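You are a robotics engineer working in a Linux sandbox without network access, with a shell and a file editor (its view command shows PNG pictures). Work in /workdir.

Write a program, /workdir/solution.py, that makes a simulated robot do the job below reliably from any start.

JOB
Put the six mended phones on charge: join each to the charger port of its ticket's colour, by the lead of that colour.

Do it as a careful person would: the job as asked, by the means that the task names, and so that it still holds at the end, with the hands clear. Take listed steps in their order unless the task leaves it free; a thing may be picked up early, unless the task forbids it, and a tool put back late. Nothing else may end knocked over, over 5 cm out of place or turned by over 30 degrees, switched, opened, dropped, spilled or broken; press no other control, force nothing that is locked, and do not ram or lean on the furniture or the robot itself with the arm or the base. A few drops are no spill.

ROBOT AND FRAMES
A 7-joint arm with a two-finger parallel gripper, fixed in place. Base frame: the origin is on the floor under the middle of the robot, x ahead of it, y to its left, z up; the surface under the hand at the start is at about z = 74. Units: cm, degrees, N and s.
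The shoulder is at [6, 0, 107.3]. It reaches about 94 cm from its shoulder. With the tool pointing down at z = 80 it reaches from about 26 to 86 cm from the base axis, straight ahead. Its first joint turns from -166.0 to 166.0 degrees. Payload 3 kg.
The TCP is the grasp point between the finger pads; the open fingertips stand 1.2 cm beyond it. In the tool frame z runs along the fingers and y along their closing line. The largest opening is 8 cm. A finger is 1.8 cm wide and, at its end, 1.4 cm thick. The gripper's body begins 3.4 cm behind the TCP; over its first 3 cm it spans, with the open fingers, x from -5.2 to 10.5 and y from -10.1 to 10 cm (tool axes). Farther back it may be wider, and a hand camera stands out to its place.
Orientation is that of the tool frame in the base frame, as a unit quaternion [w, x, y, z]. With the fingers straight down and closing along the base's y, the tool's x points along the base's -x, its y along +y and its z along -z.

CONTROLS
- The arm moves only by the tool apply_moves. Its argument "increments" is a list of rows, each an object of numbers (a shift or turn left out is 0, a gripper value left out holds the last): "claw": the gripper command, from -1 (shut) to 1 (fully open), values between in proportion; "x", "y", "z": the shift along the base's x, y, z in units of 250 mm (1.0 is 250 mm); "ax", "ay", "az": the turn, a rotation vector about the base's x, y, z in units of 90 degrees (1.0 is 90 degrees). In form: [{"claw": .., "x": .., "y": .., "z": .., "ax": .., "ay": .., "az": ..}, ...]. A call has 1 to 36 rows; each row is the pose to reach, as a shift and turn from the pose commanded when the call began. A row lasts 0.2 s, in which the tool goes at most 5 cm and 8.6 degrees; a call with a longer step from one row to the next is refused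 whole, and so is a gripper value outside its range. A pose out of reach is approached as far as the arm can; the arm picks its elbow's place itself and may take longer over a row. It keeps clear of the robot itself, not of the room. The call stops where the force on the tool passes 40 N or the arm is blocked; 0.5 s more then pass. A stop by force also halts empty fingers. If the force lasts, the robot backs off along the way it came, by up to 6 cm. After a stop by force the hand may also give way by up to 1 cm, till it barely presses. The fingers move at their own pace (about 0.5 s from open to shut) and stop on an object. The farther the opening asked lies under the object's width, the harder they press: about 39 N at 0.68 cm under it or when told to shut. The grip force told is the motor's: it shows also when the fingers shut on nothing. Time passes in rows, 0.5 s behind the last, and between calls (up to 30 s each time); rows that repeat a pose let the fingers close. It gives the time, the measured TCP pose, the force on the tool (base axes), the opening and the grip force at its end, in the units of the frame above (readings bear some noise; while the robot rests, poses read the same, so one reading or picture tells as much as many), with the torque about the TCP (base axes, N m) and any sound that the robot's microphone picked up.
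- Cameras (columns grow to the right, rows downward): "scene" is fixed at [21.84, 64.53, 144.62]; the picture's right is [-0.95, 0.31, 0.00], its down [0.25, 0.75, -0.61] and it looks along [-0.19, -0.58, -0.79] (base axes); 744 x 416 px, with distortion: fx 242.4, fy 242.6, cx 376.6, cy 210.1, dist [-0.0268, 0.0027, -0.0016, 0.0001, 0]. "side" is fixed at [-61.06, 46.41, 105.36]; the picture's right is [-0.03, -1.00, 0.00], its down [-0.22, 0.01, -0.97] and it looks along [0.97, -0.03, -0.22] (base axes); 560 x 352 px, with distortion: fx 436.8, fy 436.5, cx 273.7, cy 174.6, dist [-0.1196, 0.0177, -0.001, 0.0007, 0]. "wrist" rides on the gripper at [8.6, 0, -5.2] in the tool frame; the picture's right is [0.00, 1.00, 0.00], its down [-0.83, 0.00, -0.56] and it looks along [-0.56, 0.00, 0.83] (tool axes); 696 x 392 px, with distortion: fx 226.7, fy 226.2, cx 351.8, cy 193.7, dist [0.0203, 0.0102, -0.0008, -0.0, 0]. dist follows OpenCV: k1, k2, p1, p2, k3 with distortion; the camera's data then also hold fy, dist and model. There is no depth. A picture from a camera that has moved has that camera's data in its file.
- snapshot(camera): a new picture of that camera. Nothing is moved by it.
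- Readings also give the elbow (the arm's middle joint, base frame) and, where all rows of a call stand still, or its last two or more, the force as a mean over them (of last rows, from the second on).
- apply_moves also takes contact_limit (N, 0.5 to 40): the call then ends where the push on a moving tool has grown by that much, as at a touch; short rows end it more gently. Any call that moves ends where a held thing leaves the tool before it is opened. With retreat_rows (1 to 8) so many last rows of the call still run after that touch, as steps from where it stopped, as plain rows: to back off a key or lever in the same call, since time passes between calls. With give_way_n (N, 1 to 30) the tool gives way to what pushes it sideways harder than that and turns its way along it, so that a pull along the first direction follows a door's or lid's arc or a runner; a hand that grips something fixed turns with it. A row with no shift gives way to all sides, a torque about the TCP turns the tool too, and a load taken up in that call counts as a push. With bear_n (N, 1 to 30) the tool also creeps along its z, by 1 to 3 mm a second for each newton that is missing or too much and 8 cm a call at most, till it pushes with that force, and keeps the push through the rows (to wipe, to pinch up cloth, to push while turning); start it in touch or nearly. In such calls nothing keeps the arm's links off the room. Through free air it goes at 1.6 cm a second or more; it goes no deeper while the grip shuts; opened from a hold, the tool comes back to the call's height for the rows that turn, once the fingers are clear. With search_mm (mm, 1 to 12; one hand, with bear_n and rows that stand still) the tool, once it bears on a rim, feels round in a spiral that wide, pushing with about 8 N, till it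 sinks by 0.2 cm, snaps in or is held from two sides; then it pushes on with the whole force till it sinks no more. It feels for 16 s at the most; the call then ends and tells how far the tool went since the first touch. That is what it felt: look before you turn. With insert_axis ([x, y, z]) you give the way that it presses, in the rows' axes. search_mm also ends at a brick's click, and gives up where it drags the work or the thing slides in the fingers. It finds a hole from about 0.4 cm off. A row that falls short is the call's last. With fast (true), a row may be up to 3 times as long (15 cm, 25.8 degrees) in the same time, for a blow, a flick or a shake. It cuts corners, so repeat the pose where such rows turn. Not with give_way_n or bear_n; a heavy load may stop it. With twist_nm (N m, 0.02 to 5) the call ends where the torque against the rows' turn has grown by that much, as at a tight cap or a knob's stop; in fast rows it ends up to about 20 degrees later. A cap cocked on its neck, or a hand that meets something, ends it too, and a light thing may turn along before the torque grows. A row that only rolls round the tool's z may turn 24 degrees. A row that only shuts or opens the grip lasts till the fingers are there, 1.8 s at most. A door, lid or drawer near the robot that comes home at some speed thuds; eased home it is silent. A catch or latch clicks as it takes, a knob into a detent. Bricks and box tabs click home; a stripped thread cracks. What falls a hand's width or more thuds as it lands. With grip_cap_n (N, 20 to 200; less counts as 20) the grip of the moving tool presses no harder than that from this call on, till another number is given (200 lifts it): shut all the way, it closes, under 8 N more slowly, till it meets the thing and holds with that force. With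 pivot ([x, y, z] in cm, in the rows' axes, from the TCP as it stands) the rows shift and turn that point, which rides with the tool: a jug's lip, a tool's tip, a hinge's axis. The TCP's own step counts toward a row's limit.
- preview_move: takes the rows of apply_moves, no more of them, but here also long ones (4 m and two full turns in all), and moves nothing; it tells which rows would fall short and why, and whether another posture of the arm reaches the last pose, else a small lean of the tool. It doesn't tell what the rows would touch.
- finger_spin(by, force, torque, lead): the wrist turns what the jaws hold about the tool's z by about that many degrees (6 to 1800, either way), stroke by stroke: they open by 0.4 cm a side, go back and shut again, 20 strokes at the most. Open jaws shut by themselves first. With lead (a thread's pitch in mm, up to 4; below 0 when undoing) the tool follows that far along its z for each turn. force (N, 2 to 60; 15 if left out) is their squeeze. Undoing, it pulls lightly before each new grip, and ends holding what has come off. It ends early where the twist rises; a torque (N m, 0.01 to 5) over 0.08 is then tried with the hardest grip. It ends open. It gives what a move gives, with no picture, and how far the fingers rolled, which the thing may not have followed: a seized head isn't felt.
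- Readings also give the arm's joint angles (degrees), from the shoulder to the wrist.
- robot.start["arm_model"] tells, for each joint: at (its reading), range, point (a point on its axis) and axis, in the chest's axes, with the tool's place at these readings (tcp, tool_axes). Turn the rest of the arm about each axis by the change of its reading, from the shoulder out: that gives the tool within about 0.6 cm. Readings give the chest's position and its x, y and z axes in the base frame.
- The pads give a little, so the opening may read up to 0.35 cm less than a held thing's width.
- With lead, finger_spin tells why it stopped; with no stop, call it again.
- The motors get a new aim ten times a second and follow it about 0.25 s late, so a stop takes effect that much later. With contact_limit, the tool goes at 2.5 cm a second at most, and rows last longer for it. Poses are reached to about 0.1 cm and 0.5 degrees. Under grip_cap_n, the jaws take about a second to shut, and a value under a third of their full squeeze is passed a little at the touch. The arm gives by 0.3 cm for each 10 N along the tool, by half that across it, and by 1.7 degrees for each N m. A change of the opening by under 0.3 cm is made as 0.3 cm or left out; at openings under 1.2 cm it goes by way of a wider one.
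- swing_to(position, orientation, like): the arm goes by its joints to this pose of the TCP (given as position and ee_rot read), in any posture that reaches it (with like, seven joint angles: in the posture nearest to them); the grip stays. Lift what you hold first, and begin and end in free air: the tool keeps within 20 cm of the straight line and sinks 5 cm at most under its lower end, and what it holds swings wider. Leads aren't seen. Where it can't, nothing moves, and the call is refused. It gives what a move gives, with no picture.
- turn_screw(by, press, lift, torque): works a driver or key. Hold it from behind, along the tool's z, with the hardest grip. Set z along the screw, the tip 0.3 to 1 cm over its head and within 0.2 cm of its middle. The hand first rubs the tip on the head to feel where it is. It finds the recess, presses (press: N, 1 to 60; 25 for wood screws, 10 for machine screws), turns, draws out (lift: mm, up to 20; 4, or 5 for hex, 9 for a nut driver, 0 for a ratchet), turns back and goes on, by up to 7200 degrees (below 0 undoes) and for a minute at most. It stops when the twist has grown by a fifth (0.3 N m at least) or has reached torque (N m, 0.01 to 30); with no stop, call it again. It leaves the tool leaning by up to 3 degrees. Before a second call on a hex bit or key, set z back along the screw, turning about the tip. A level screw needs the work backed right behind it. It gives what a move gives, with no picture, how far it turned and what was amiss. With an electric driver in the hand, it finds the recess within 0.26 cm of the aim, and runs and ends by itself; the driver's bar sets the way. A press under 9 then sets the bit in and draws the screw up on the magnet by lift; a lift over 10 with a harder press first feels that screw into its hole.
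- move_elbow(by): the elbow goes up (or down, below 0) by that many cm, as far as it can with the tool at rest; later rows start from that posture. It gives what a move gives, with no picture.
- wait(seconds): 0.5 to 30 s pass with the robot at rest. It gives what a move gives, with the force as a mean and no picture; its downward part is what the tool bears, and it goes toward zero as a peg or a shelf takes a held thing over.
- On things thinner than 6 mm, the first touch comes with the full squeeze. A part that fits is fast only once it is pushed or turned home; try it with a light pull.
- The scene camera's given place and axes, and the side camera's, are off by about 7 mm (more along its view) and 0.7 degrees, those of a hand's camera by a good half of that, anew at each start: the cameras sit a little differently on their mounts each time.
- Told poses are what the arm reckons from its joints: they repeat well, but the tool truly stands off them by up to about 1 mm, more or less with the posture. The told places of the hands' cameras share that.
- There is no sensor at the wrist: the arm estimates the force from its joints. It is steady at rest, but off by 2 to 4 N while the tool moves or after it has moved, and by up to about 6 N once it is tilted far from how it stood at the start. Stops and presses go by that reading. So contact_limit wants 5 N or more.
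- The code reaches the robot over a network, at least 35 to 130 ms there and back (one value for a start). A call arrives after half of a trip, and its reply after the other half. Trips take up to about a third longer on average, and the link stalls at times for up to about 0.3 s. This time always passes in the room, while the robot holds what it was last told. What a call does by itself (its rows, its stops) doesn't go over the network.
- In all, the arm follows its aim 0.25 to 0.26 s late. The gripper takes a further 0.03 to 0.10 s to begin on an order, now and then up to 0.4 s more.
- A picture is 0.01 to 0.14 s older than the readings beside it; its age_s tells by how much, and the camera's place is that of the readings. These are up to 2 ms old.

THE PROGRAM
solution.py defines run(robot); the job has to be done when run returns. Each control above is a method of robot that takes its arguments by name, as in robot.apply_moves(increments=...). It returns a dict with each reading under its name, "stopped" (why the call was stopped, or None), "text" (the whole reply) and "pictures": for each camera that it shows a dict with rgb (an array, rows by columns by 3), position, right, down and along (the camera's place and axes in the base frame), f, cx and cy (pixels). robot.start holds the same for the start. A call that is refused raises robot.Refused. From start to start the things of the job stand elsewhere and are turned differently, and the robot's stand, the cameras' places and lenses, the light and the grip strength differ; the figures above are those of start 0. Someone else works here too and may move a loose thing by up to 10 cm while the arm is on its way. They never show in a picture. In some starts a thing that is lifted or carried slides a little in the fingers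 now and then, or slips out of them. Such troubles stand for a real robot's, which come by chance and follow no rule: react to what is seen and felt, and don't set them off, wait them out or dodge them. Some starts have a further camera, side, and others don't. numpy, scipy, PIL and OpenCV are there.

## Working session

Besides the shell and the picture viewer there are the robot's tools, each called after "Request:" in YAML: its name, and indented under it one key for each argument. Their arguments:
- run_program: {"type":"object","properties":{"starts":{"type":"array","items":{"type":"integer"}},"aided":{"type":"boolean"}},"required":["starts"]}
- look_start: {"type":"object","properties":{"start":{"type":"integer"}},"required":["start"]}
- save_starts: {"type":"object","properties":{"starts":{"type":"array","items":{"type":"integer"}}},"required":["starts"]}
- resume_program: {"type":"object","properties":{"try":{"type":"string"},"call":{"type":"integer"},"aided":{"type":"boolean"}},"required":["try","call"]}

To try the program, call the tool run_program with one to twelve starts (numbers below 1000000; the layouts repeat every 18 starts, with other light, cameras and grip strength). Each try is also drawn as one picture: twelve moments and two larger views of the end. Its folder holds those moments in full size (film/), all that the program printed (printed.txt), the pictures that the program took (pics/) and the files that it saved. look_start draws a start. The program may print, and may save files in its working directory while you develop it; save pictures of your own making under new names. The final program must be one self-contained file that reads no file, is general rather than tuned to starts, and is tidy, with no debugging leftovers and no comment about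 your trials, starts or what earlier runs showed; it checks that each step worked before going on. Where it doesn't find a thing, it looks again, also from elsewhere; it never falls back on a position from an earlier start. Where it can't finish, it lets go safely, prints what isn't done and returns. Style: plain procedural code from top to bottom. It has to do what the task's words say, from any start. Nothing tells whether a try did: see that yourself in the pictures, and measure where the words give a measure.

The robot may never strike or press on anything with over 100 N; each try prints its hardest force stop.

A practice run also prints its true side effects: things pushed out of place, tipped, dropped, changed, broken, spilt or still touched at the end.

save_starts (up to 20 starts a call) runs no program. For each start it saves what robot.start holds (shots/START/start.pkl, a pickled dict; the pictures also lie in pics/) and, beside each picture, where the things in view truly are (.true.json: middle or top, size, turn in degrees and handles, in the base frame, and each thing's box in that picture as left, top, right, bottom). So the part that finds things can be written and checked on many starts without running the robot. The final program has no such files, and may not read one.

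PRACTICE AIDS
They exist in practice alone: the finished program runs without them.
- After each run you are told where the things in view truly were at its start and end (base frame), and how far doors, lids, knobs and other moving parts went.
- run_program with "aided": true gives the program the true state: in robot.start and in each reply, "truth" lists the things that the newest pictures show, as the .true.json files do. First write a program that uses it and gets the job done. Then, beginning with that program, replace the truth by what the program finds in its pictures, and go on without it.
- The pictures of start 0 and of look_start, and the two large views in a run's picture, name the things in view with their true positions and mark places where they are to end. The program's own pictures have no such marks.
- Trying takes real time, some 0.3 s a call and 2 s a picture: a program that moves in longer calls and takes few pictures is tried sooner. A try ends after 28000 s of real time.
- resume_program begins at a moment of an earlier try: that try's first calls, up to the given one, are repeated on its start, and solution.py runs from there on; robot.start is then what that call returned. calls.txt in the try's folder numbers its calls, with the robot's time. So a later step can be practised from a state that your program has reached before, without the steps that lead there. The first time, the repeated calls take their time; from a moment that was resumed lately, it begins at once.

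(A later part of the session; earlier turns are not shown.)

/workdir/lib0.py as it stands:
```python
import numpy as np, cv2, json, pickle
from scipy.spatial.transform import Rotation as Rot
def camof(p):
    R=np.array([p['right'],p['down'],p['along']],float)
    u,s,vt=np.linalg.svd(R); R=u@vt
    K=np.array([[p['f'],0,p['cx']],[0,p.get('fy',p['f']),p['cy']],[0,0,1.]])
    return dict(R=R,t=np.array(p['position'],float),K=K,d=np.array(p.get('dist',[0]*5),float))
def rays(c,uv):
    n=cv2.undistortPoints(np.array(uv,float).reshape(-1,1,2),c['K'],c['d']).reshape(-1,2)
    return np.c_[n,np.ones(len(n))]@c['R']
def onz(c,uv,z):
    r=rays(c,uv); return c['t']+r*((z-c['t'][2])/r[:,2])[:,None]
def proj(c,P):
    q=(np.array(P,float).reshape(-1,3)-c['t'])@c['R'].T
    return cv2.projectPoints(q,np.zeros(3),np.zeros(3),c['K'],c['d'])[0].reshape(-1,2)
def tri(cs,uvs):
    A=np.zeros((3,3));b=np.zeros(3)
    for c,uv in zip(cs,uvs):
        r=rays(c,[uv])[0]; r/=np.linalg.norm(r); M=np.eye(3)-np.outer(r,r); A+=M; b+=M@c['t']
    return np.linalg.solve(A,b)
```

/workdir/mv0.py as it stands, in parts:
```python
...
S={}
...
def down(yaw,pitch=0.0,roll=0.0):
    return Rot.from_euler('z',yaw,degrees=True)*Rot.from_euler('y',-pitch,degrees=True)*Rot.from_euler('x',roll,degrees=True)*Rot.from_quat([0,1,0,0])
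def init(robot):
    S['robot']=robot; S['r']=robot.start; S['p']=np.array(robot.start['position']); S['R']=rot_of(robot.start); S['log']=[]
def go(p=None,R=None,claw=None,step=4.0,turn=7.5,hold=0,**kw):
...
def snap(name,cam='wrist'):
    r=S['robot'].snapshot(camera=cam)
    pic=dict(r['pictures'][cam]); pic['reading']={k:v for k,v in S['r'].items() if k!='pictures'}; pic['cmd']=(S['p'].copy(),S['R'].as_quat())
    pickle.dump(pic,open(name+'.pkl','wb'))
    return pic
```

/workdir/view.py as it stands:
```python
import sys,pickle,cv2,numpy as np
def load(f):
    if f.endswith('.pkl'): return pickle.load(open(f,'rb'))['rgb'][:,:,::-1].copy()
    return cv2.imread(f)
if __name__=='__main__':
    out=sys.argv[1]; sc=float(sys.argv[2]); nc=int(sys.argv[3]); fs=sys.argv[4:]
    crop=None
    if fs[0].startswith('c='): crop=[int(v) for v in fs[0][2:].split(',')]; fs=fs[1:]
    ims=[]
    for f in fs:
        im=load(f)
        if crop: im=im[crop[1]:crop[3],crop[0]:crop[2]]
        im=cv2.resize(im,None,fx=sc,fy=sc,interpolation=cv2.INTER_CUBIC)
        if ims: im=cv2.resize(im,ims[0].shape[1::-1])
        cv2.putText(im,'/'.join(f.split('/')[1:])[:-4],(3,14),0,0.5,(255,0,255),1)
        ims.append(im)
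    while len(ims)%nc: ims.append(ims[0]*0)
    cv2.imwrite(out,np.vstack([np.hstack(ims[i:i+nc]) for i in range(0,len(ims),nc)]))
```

View /workdir/v/a.png

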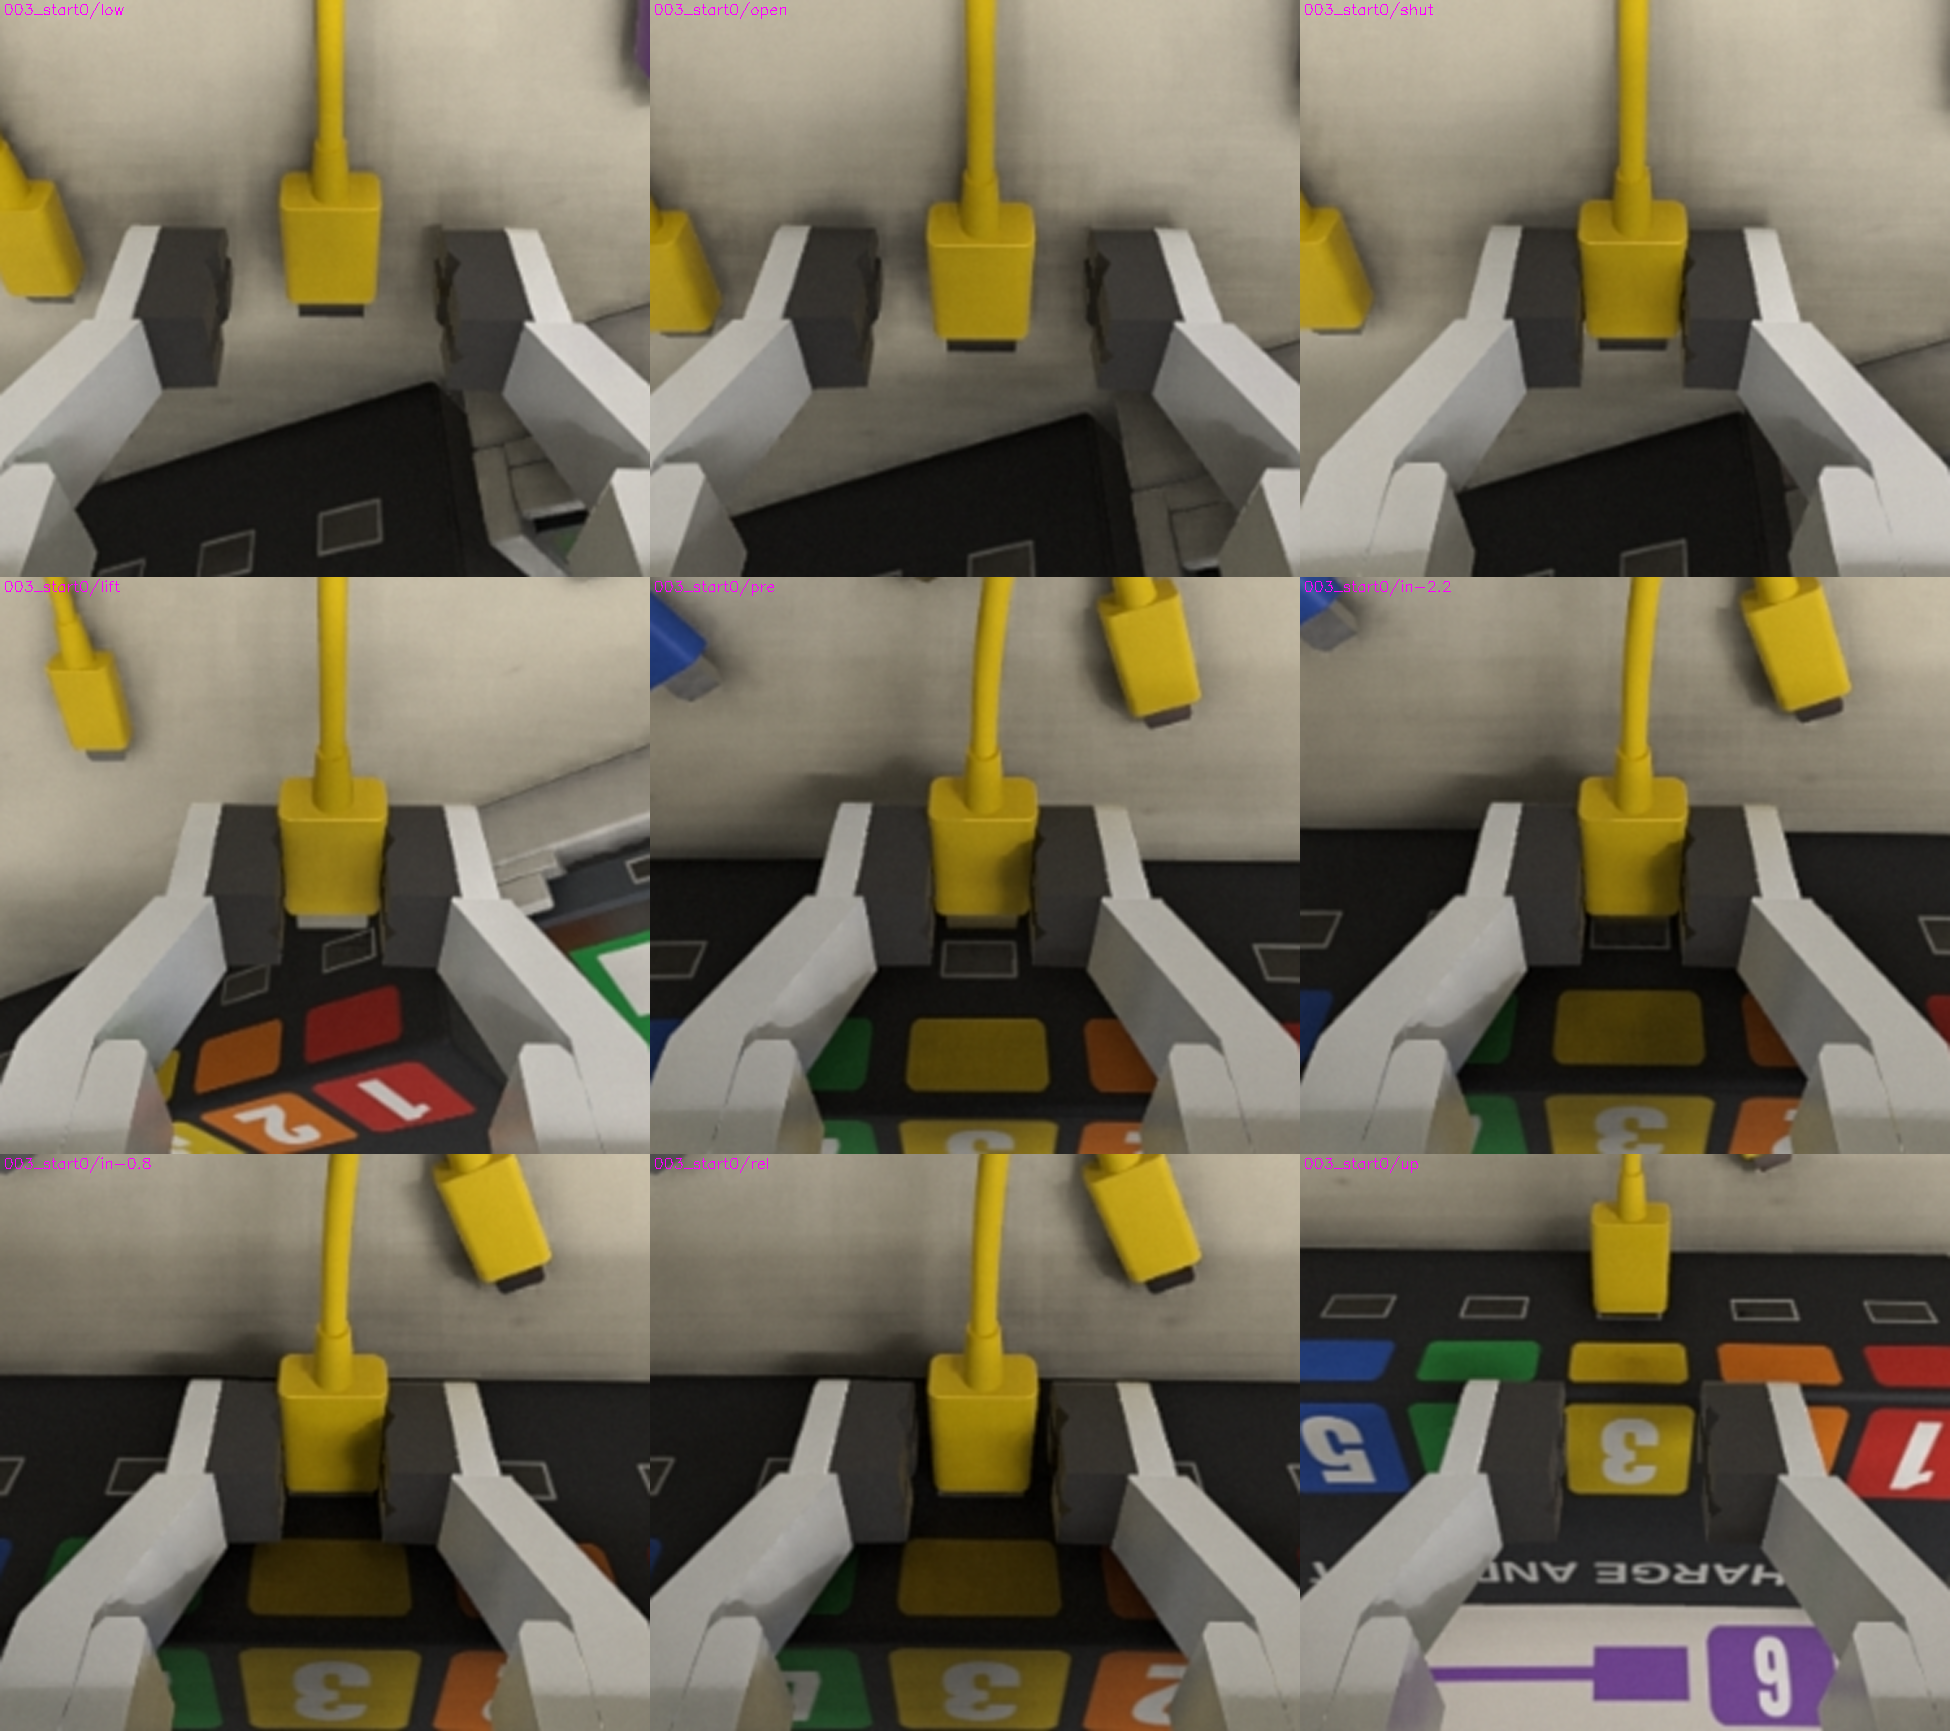

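View /workdir/runs/003_start0/film.png

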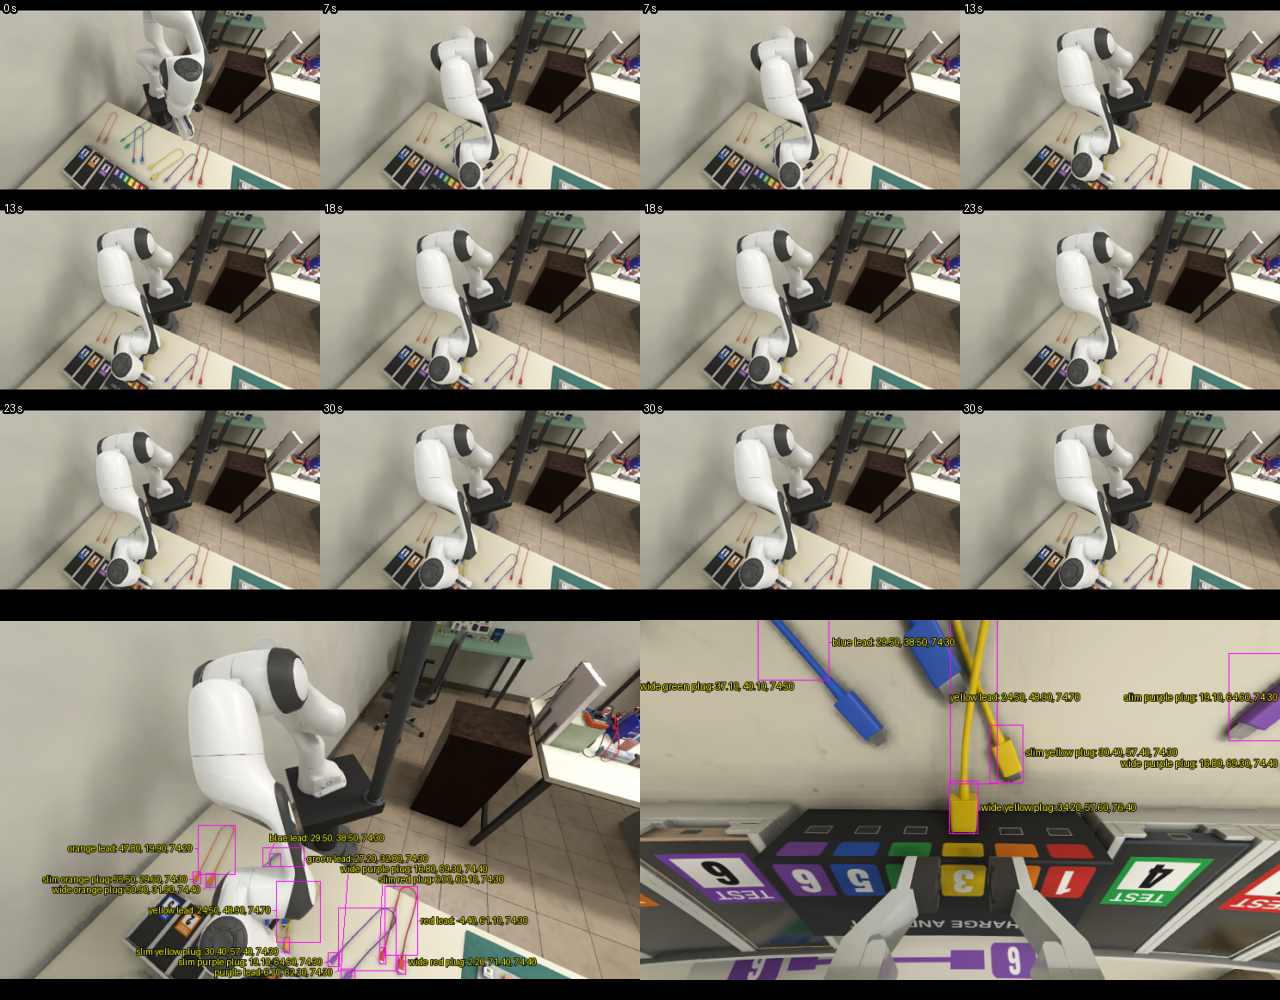

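```bash
cd /workdir; cat > ex0.py <<'E'
def info(tag,r):
    extra=[l for l in r['text'].split('\n') if not l.split(':')[0] in ('time_s','position','ee_rot','contact_force','torque','grip_width','grasp_force','joint angles','elbow','chest position','chest axes',"joints allow a turn about the tool's z of",'mean force')]
    print(tag,r['time_s'],((np.array(r['position'])-O)@B.T).round(2),(np.array(r.get('mean force',r['contact_force']))@B.T).round(1),r['grip_width'],r['grasp_force'],extra)
def tr(name,show=True):
    for t in S['robot'].snapshot(camera='wrist')['truth']:
        if t['name']==name:
            if show: print('   ',name,((np.array(t['centre'])-O)@B.T).round(2),t['yaw'],t['tilt'])
            return t
yaw=45
n=np.array([np.cos(np.radians(yaw)),np.sin(np.radians(yaw)),0]); l=np.array([-n[1],n[0],0]); Z=np.array([0,0,1.]); B=np.array([n,l,Z])
n0=np.array([np.cos(np.radians(44.2)),np.sin(np.radians(44.2)),0]); l0=np.array([-n0[1],n0[0],0])
O=np.array([34.44,57.15,0])+1.22*n0-1.01*l0
def pick(name,tag,back=0.1):
    t=tr(name); y=t['yaw']+90
    if abs(y-45)>90: y-=180
    u=np.array([np.cos(np.radians(y)),np.sin(np.radians(y)),0])
    g=np.array(t['centre'][:2]+[0])-back*u
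    go(g+81*Z,down(y),claw=2.8/4-1,hold=1); snap(tag+'above')
    r=go(g+75.32*Z,step=2,hold=1); info('down',r)
    r=go(claw=-1,hold=3); info('shut',r); snap(tag+'shut'); tr(name)
    zg=r['position'][2]
    r=go(g+80*Z,step=2)
    return zg-74
def over(tag):
    go(S['p']*[1,1,0]+84*Z)
    go(O-12*n+102*Z,down(yaw,-10),claw=1,hold=1); snap(tag)
E
cat mv0.py ex0.py > solution.py; cat >> solution.py <<'E'
def run(robot):
    init(robot)
    for name,b,z,h,af in [('slim yellow plug',32.2,76.9,.35,-0.3),('wide yellow plug',1.55,76.42,.4,0),('wide green plug',-1.55,76.42,.4,0),('slim green plug',15,76.9,.35,-.3)]:
        tag=name[0]+name.split()[1][0]
        dz=pick(name,tag)
        zi=z+dz-h
        go(O+b*l+(af-4)*n+80*Z,down(yaw),step=2)
        r=go(O+b*l+(af-3)*n+zi*Z,step=2,hold=2); info('pre',r); snap(tag+'pre'); tr(name)
        for a in np.arange(-2.0,0.6,0.2):
            r=go(O+b*l+(af+a)*n+zi*Z,hold=2); info(f'in {a:.1f}',r)
            if np.array(r['contact_force'])@n<-30: break
        snap(tag+'in'); tr(name)
        p=S['p']
        for k in range(1,6):
            r=go(p-.15*k*n,hold=2); info(f'back {k}',r)
            if np.array(r['contact_force'])@n>5: break
        go(np.array(r['position']))
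        r=go(claw=(1.95 if h>.37 else 1.9)/4-1,hold=3); info('open',r); snap(tag+'rel')
        r=go(S['p']+3*Z,step=1,hold=2); info('up',r); snap(tag+'up'); tr(name)
        over(tag+'over')
E
```

```text
(no output)
```

Request:
run_program:
  starts: [0]
  aided: true

```text
start 0: the program ran to its end; ended at 155 s after 162 calls; force stops 0; side effects: none; picture: runs/004_start0/film.png
truly, at the start (base frame, cm): yellow lead middle [13.6, 55.9, 74.2]; wide yellow plug middle [24.9, 61.3, 74.4], turned -77.0 degrees; slim yellow plug middle [26.0, 56.2, 74.3], turned -77.0 degrees; red lead middle [-4.4, 61.1, 74.3]; wide red plug middle [2.2, 71.4, 74.4], turned -41.0 degrees; slim red plug middle [6.0, 68.1, 74.3], turned -45.0 degrees; green lead middle [27.2, 32.8, 74.3]; wide green plug middle [37.1, 40.1, 74.5], turned -66.0 degrees; slim green plug middle [39.5, 35.2, 74.3], turned -65.0 degrees; purple lead middle [6.7, 62.3, 74.3]; wide purple plug middle [16.8, 69.3, 74.4], turned -65.0 degrees; slim purple plug middle [19.1, 64.6, 74.3], turned -65.0 degrees; orange lead middle [47.8, 19.9, 74.2]; wide orange plug middle [50.9, 31.9, 74.4], turned -27.0 degrees; slim orange plug middle [55.5, 29.6, 74.3], turned -27.0 degrees; blue lead middle [29.5, 38.5, 74.3]
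truly, at the end (base frame, cm): yellow lead middle [19.3, 64.3, 75.4]; wide yellow plug middle [34.4, 57.9, 76.4], turned -47.0 degrees; slim yellow plug middle [12.8, 79.6, 76.6], turned -45.0 degrees; red lead middle [-4.4, 61.1, 74.3]; wide red plug middle [2.2, 71.4, 74.4], turned -41.0 degrees; slim red plug middle [6.0, 68.1, 74.3], turned -45.0 degrees; green lead middle [23.6, 54.3, 75.3]; wide green plug middle [36.6, 55.7, 76.4], turned -45.0 degrees; slim green plug middle [24.9, 67.3, 76.6], turned -45.0 degrees; purple lead middle [6.6, 62.8, 74.3]; wide purple plug middle [16.8, 69.3, 74.4], turned -65.0 degrees; slim purple plug middle [19.1, 65.0, 74.3], turned -78.0 degrees; orange lead middle [47.8, 19.9, 74.2]; wide orange plug middle [50.9, 31.9, 74.4], turned -27.0 degrees; slim orange plug middle [55.5, 29.6, 74.3], turned -27.0 degrees; blue lead middle [20.0, 50.1, 74.4]
8.7 ['heard: snap']
in -0.2 99.6 [-0.96 -1.57 77.34] [-22.7  -3.5   6.5] 1.51 39.0 []
in -0.0 100.8 [-0.95 -1.58 77.34] [-29.4  -4.5   8.8] 1.51 39.3 []
in 0.2 102.0 [-0.94 -1.57 77.34] [-35.2  -5.4  11. ] 1.51 39.4 []
    wide green plug [-0.7  -1.53 76.5 ] -45.0 87
back 1 103.3 [-0.94 -1.57 77.33] [-29.1  -4.5   8.8] 1.51 38.6 []
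back 2 104.4 [-0.94 -1.57 77.33] [-25.4  -4.7   7.6] 1.51 39.2 []
back 3 105.6 [-0.94 -1.57 77.33] [-22.6  -3.6   6.6] 1.51 39.2 []
back 4 106.7 [-0.95 -1.58 77.33] [-15.8  -2.7   4.2] 1.51 39.0 []
back 5 107.9 [-0.95 -1.58 77.32] [-11.8  -2.9   2.9] 1.51 39.2 []
open 110.2 [-1.04 -1.62 77.37] [ 0.3 -2.6  0.3] 1.86 0.2 []
up 111.8 [-1.13 -1.55 80.34] [-0.1 -0.9 -2. ] 1.91 0.0 []
    wide green plug [-0.77 -1.6  76.5 ] -45.0 88
    slim green plug [-13.08 -18.14  74.3 ] -63.0 90
down 118.5 [-13.36 -18.11  75.29] [ 0.4 -0.4  0.4] 2.81 0.0 []
shut 120.0 [-13.37 -18.11  75.29] [ 0.4 -0.4  0.6] 1.13 39.2 []
    slim green plug [-13.15 -18.21  74.4 ] -63.0 90
pre 126.9 [-3.43 15.01 77.86] [-1.4 -1.   0.5] 1.13 38.7 []
    slim green plug [-3.25 15.02 76.9 ] -45.0 90
in -2.0 128.2 [-2.46 14.94 77.86] [-1.7 -0.  -0.1] 1.13 38.4 []
in -1.8 129.3 [-2.27 15.05 77.85] [-1.9 -0.7 -0.7] 1.13 39.4 []
in -1.6 130.5 [-2.04 15.01 77.83] [-1.6 -0.3 -0.9] 1.13 38.9 []
in -1.4 131.6 [-1.84 15.03 77.84] [-1.5 -0.4 -0.8] 1.13 38.7 []
in -1.2 132.8 [-1.65 14.99 77.85] [-2.5 -0.1 -0.4] 1.13 38.6 []
in -1.0 133.9 [-1.52 15.03 77.81] [-5.9 -0.6  0. ] 1.13 39.1 []
in -0.8 135.1 [-1.52 15.07 77.78] [-9.2 -1.4  0.9] 1.13 39.2 []
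in -0.6 136.2 [-1.52 15.08 77.78] [-15.6  -2.7   2.9] 1.13 38.8 []
in -0.4 137.4 [-1.51 15.08 77.79] [-20.7  -4.    3.2] 1.13 39.2 []
in -0.2 138.5 [-0.92 15.05 77.74] [-7.8 -2.  -2.4] 1.13 39.4 ['heard: snap']
in -0.0 139.7 [-0.85 15.01 77.61] [-10.7  -3.3  -1.1] 1.13 38.7 []
in 0.2 140.8 [-0.85 15.01 77.61] [-16.   -3.9   0.4] 1.13 39.0 []
in 0.4 142.0 [-0.84 15.01 77.62] [-22.4  -5.6   2.6] 1.13 39.0 []
    slim green plug [-0.63 15.09 76.7 ] -45.0 89
back 1 143.3 [-0.84 15.01 77.61] [-18.8  -5.3   1.4] 1.13 38.8 []
back 2 144.4 [-0.85 15.01 77.61] [-13.5  -2.5  -0.8] 1.13 39.4 []
back 3 145.6 [-0.85 15.01 77.62] [-9.6 -2.1 -1.7] 1.13 39.1 []
back 4 146.8 [-0.85 15.03 77.72] [-7.1 -1.9 -2.6] 1.13 39.3 []
back 5 147.9 [-0.87 15.03 77.82] [-2.3 -0.1 -2.6] 1.13 39.0 []
open 150.2 [-1.06 15.04 77.8 ] [ 1.  -0.8 -1.4] 1.91 0.0 []
up 151.8 [-1.06 15.06 80.84] [-1.4 -0.6 -2.7] 1.91 0.0 []
    slim green plug [-0.77 14.95 76.6 ] -45.0 90
```

```bash
cd /workdir; R=runs/004_start0; head -75 $R/printed.txt; python3 view.py v/a.png 1.4 2 $R/syover.pkl $R/wyover.pkl $R/wgover.pkl $R/sgover.pkl; python3 view.py v/b.png 2.2 4 c=235,170,465,392 $R/{sy,wy,wg,sg}{shut,pre,in,up}.pkl
```

```text
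    slim yellow plug [-7.85  6.32 74.3 ] -77.0 90
down 3.8 [-7.92  6.4  75.29] [-1.5 -0.4  1.6] 2.78 0.1 []
shut 5.4 [-7.92  6.4  75.29] [-1.5 -0.3  1.6] 1.13 39.4 []
    slim yellow plug [-7.85  6.32 74.4 ] -77.0 90
pre 11.5 [-3.36 32.22 77.82] [-0.4  0.  -0.6] 1.13 38.9 []
    slim yellow plug [-3.18 32.2  76.9 ] -45.0 90
in -2.0 12.8 [-2.25 32.16 77.8 ] [-1.2 -0.2 -0.3] 1.13 39.2 []
in -1.8 13.9 [-2.11 32.25 77.82] [-1.6 -0.9 -0. ] 1.13 38.5 []
in -1.6 15.1 [-1.92 32.22 77.83] [-1.2 -1.1 -0.3] 1.13 38.9 []
in -1.4 16.3 [-1.67 32.2  77.83] [-1.4 -0.9 -0.8] 1.13 39.4 []
in -1.2 17.4 [-1.53 32.14 77.83] [-1.3 -1.3 -0.8] 1.13 39.1 []
in -1.0 18.6 [-1.42 32.22 77.8 ] [-4.1 -1.8  0.4] 1.13 38.4 []
in -0.8 19.8 [-1.24 32.26 77.73] [-3.8 -1.1 -1.6] 1.13 39.5 []
in -0.6 20.9 [-1.14 32.26 77.64] [-8.4 -3.1 -0.6] 1.13 38.9 []
in -0.4 22.1 [-1.02 32.25 77.63] [-9.5 -3.9 -1. ] 1.13 38.8 []
in -0.2 23.2 [-0.85 32.27 77.64] [-10.5  -3.1  -0.9] 1.1 39.4 ['heard: snap']
in -0.0 24.4 [-0.75 32.23 77.63] [-13.7  -4.6   0.4] 1.13 39.3 []
in 0.2 25.5 [-0.75 32.23 77.63] [-21.9  -7.6   2.7] 1.13 38.5 []
in 0.4 27.6 [-0.73 32.23 77.63] [-25.3  -8.3   3.5] 1.13 38.7 []
    slim yellow plug [-0.63 32.2  76.7 ] -45.0 89
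back 1 28.9 [-0.73 32.23 77.62] [-23.5  -9.5   3.2] 1.13 39.0 []
back 2 30.0 [-0.74 32.24 77.62] [-23.3 -11.3   3. ] 1.13 39.4 []
back 3 31.2 [-0.73 32.23 77.62] [-12.6  -4.5  -0.7] 1.13 39.0 []
back 4 32.4 [-0.74 32.22 77.63] [-7.1 -2.8 -1.2] 1.13 39.2 []
back 5 33.5 [-0.75 32.23 77.75] [-5.3 -0.5 -2.1] 1.13 38.8 []
open 35.8 [-0.76 32.22 77.71] [-1.1 -0.8 -0.6] 1.91 0.0 []
up 37.4 [-0.75 32.27 80.72] [-0.5 -0.5 -1.9] 1.91 0.0 []
    slim yellow plug [-0.63 32.2  76.6 ] -45.0 90
    wide yellow plug [-5.37 11.34 74.4 ] -96.0 90
down 44.9 [-5.46 11.38 75.29] [ 0.1 -0.1  0.6] 2.81 0.1 []
shut 46.5 [-5.46 11.38 75.29] [0.2 0.4 0.8] 1.51 39.2 []
    wide yellow plug [-5.44 11.27 74.4 ] -96.0 90
pre 51.1 [-3.03  1.52 77.29] [-1.2 -0.8 -0.6] 1.51 39.0 []
    wide yellow plug [-2.97  1.59 76.4 ] -45.0 90
in -2.0 52.4 [-2.04  1.52 77.35] [-1.  -0.4 -0.9] 1.51 39.3 []
in -1.8 53.6 [-1.83  1.52 77.35] [-1.7 -1.  -0.9] 1.51 38.7 []
in -1.6 54.7 [-1.67  1.58 77.28] [-2. -1. -2.] 1.51 39.2 []
in -1.4 55.9 [-1.55  1.57 77.28] [-4.4 -1.7 -0.4] 1.51 39.0 []
in -1.2 57.0 [-1.45  1.55 77.28] [-6.9 -1.5  0.5] 1.51 38.8 []
in -1.0 58.2 [-1.28  1.55 77.28] [-9.4 -3.   1.8] 1.51 38.9 []
in -0.8 59.3 [-1.08  1.54 77.31] [-11.4  -2.6   1.9] 1.51 39.2 []
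in -0.6 60.5 [-0.89  1.53 77.28] [-10.6  -2.1   0.9] 1.51 39.2 ['heard: snap']
in -0.4 61.6 [-0.81  1.54 77.28] [-13.5  -2.5   2.6] 1.51 39.1 []
in -0.2 63.0 [-0.81  1.54 77.28] [-19.7  -4.1   4.7] 1.51 38.7 []
in -0.0 64.2 [-0.8   1.53 77.28] [-25.9  -4.8   6.5] 1.51 38.5 []
in 0.2 65.3 [-0.8   1.54 77.28] [-30.7  -5.1   8. ] 1.51 39.0 []
    wide yellow plug [-0.7   1.59 76.4 ] -45.0 89
back 1 66.6 [-0.8   1.54 77.28] [-26.5  -5.2   6.6] 1.51 38.9 []
back 2 67.8 [-0.8   1.53 77.28] [-23.6  -3.9   5.7] 1.51 39.4 []
back 3 68.9 [-0.8   1.53 77.27] [-16.8  -2.9   3.5] 1.51 38.7 []
back 4 70.1 [-0.8   1.53 77.27] [-12.8  -3.    2.3] 1.51 39.0 []
back 5 71.3 [-0.8   1.53 77.27] [-10.2  -1.9   1.4] 1.51 39.1 []
open 73.6 [-0.87  1.53 77.27] [-1.  -1.1 -0.3] 1.91 0.0 []
up 75.2 [-0.93  1.53 80.28] [-0.1 -0.6 -1.5] 1.91 0.1 []
    wide yellow plug [-0.7   1.59 76.4 ] -45.0 90
    wide green plug [-11.38 -12.91  74.5 ] -66.0 88
down 81.7 [-11.55 -12.84  75.32] [-0.9  0.2  1.2] 2.75 0.1 []
shut 83.2 [-11.55 -12.84  75.33] [-0.8  0.2  1.3] 1.51 39.3 []
    wide green plug [-11.38 -12.91  74.5 ] -66.0 88
pre 88.0 [-3.05 -1.54 77.36] [-0.5 -0.1 -0.6] 1.51 39.6 []
    wide green plug [-2.83 -1.53 76.5 ] -45.0 88
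in -2.0 89.2 [-2.1  -1.54 77.37] [-1.2 -0.6  0.2] 1.51 39.0 []
in -1.8 90.4 [-1.88 -1.53 77.35] [-1.7 -0.9 -0.7] 1.51 39.3 []
in -1.6 91.5 [-1.72 -1.53 77.37] [-3.8 -0.9 -1.4] 1.51 38.5 []
in -1.4 92.7 [-1.62 -1.54 77.34] [-7.1 -0.9  0.1] 1.51 39.4 []
in -1.2 93.9 [-1.55 -1.58 77.35] [-9.9 -1.1  0.7] 1.51 38.6 []
in -1.0 95.0 [-1.41 -1.58 77.35] [-11.3  -1.2   2.1] 1.51 39.2 []
in -0.8 96.2 [-1.2  -1.57 77.36] [-14.   -2.    2.7] 1.51 38.7 []
in -0.6 97.3 [-1.14 -1.57 77.36] [-15.3  -1.6   3.1] 1.51 39.1 []
in -0.4 98.5 [-0.96 -1.57 77.34] [-16.8  -2.7   4.3] 1.51 38.7 ['heard: snap']
in -0.2 99.6 [-0.96 -1.57 77.34] [-22.7  -3.5   6.5] 1.51 39.0 []
in -0.0 100.8 [-0.95 -1.58 77.34] [-29.4  -4.5   8.8] 1.51 39.3 []
in 0.2 102.0 [-0.94 -1.57 77.34] [-35.2  -5.4  11. ] 1.51 39.4 []
    wide green plug [-0.7  -1.53 76.5 ] -45.0 87
back 1 103.3 [-0.94 -1.57 77.33] [-29.1  -4.5   8.8] 1.51 38.6 []
```

View /workdir/v/a.png

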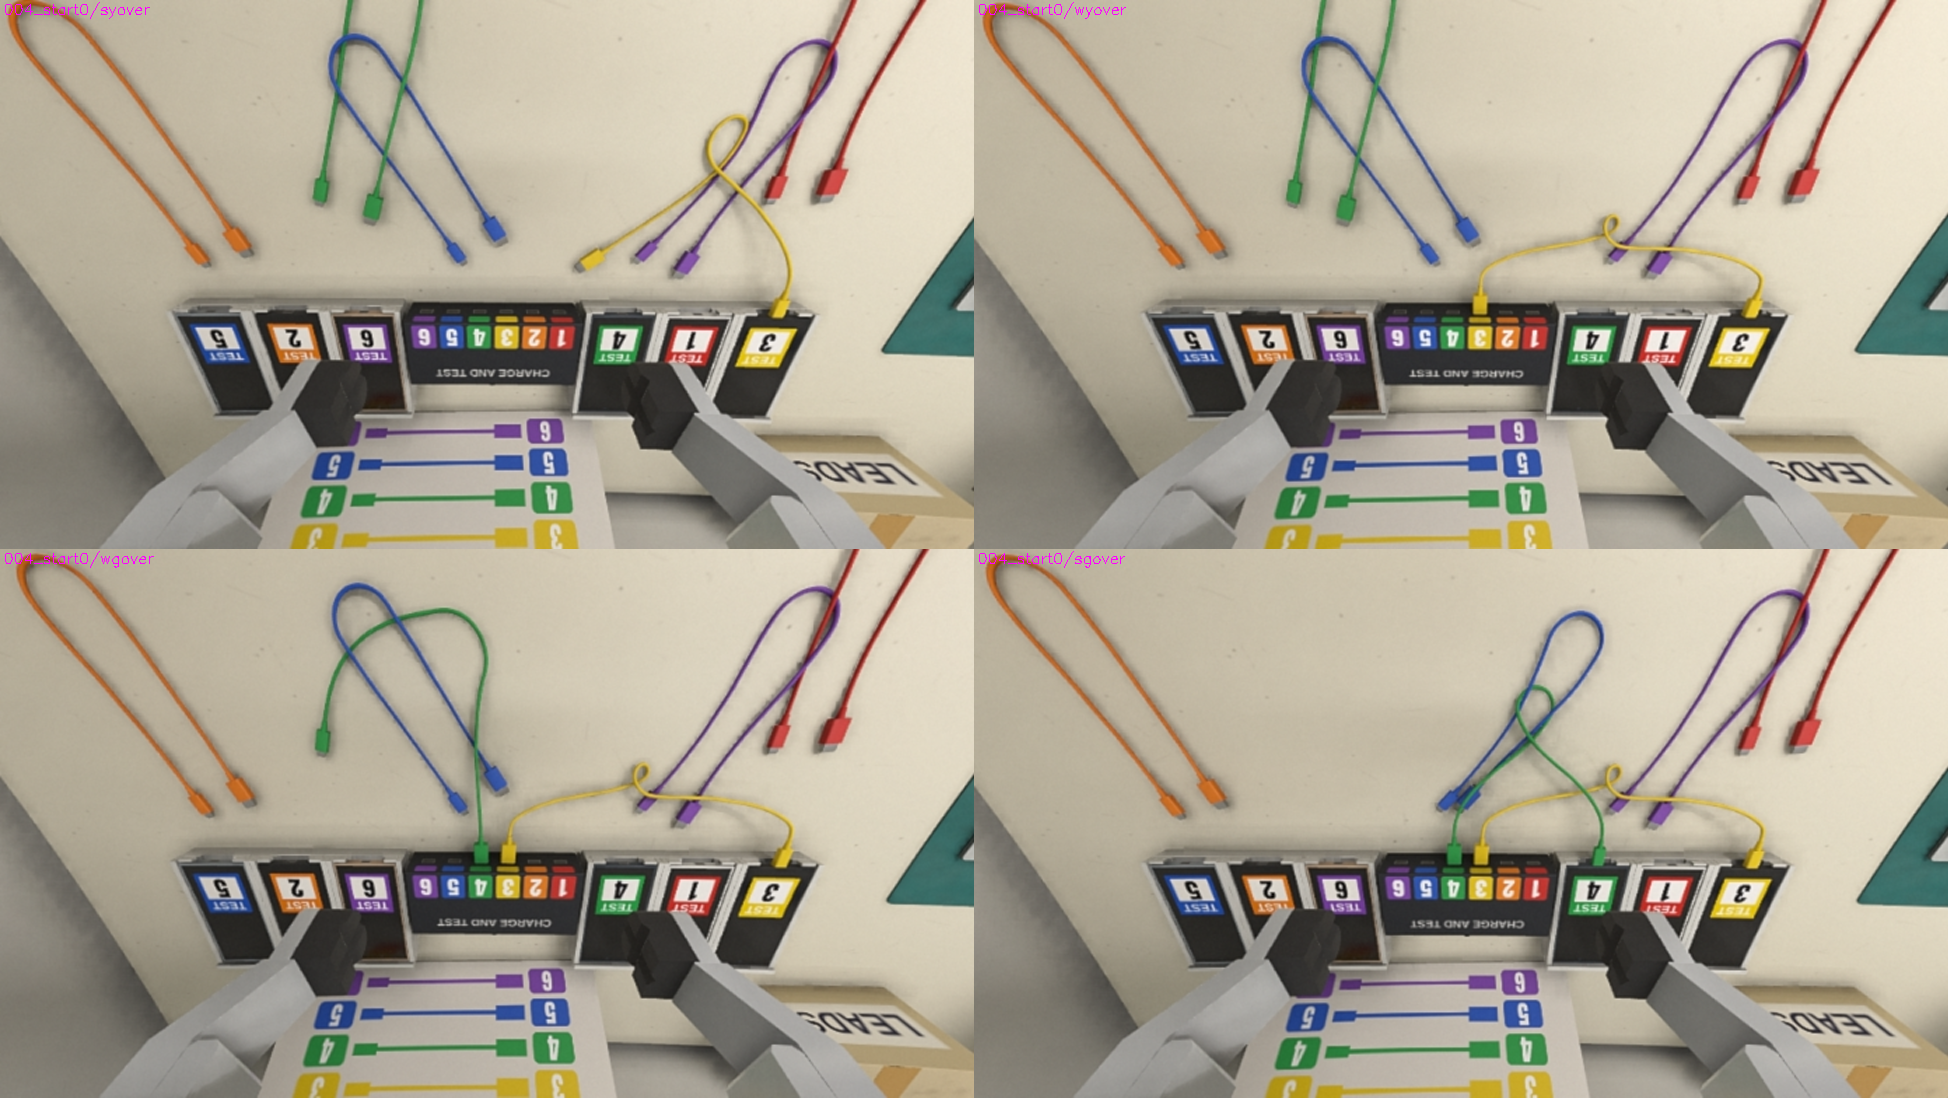

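View /workdir/v/b.png

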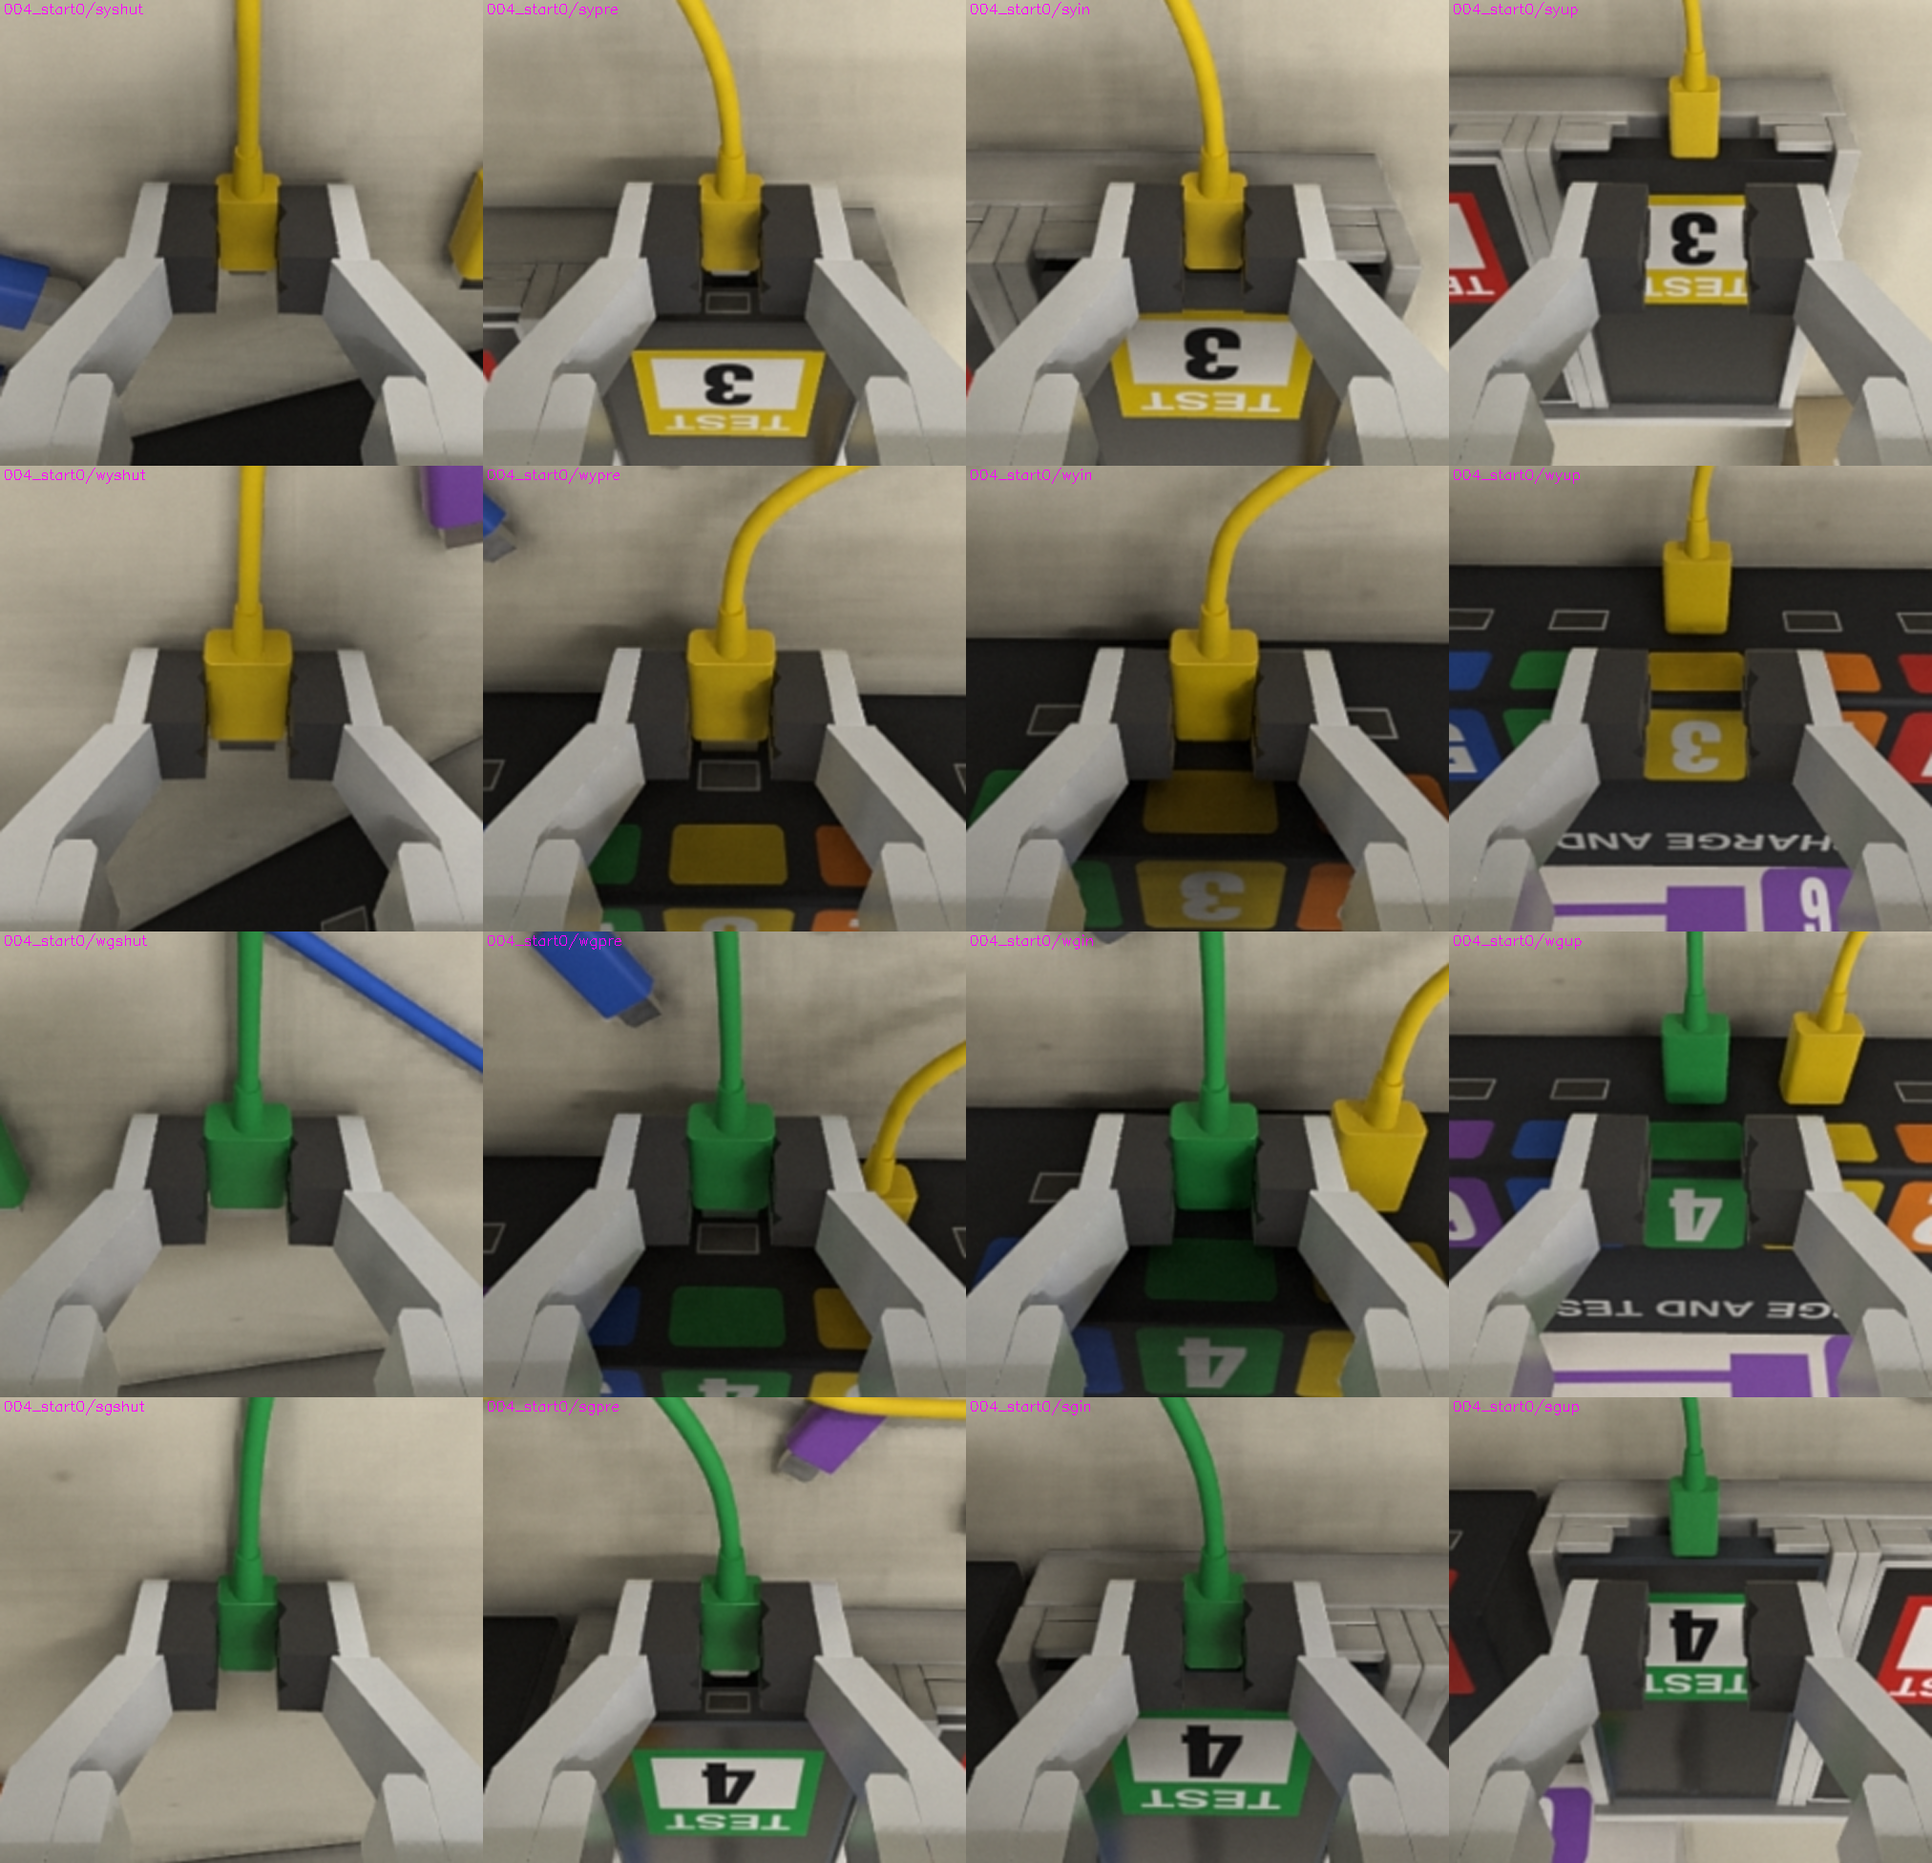

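```bash
cd /workdir; cat > c1.py <<'E'
from lib0 import *
import glob
np.set_printoptions(linewidth=200,precision=2,suppress=True)
for s in range(18):
    d=pickle.load(open(f'shots/{s}/start.pkl','rb')); p=d['pictures']['wrist']; c=camof(p); im=p['rgb'].astype(float)
    T=json.load(open(f'shots/{s}/pics/000_wrist.true.json'))['things']
    out=[];tb=[]
    for t in T:
        if 'wide' in t['name']:
            l,tp,r,b=t['box']; 
            if l<5 or tp<5 or r>690 or b>250: continue
            px=im[tp-3:b+3,l-3:r+3].reshape(-1,3); sat=1-px.min(1)/px.max(1)
            col=np.median(px[sat>np.percentile(sat,85)],0); bg=np.median(im[max(tp-20,0):b+5,max(l-20,0):r+20].reshape(-1,3),0); tb.append(bg)
            q=col/bg; hsv=cv2.cvtColor(np.float32([[q]]),cv2.COLOR_RGB2HSV)[0,0]
            out.append(f"{t['name'].split()[1][0]}:{hsv[0]:.0f},{hsv[1]:.2f},{hsv[2]:.2f}")
    print(s,np.median(tb,0),' '.join(sorted(out)))
E
python3 c1.py; python3 view.py v/a.png 1.2 3 shots/{4,6,8,10,12,15}/pics/000_side.png
```

```text
0 [215. 205. 185.] p:266,0.58,0.94 r:0,0.70,0.82 y:52,0.82,1.08Traceback (most recent call last):
  File "/workdir/c1.py", line 10, in <module>
    l,tp,r,b=t['box'];
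             ~^^^^^^^
KeyError: 'box'
```

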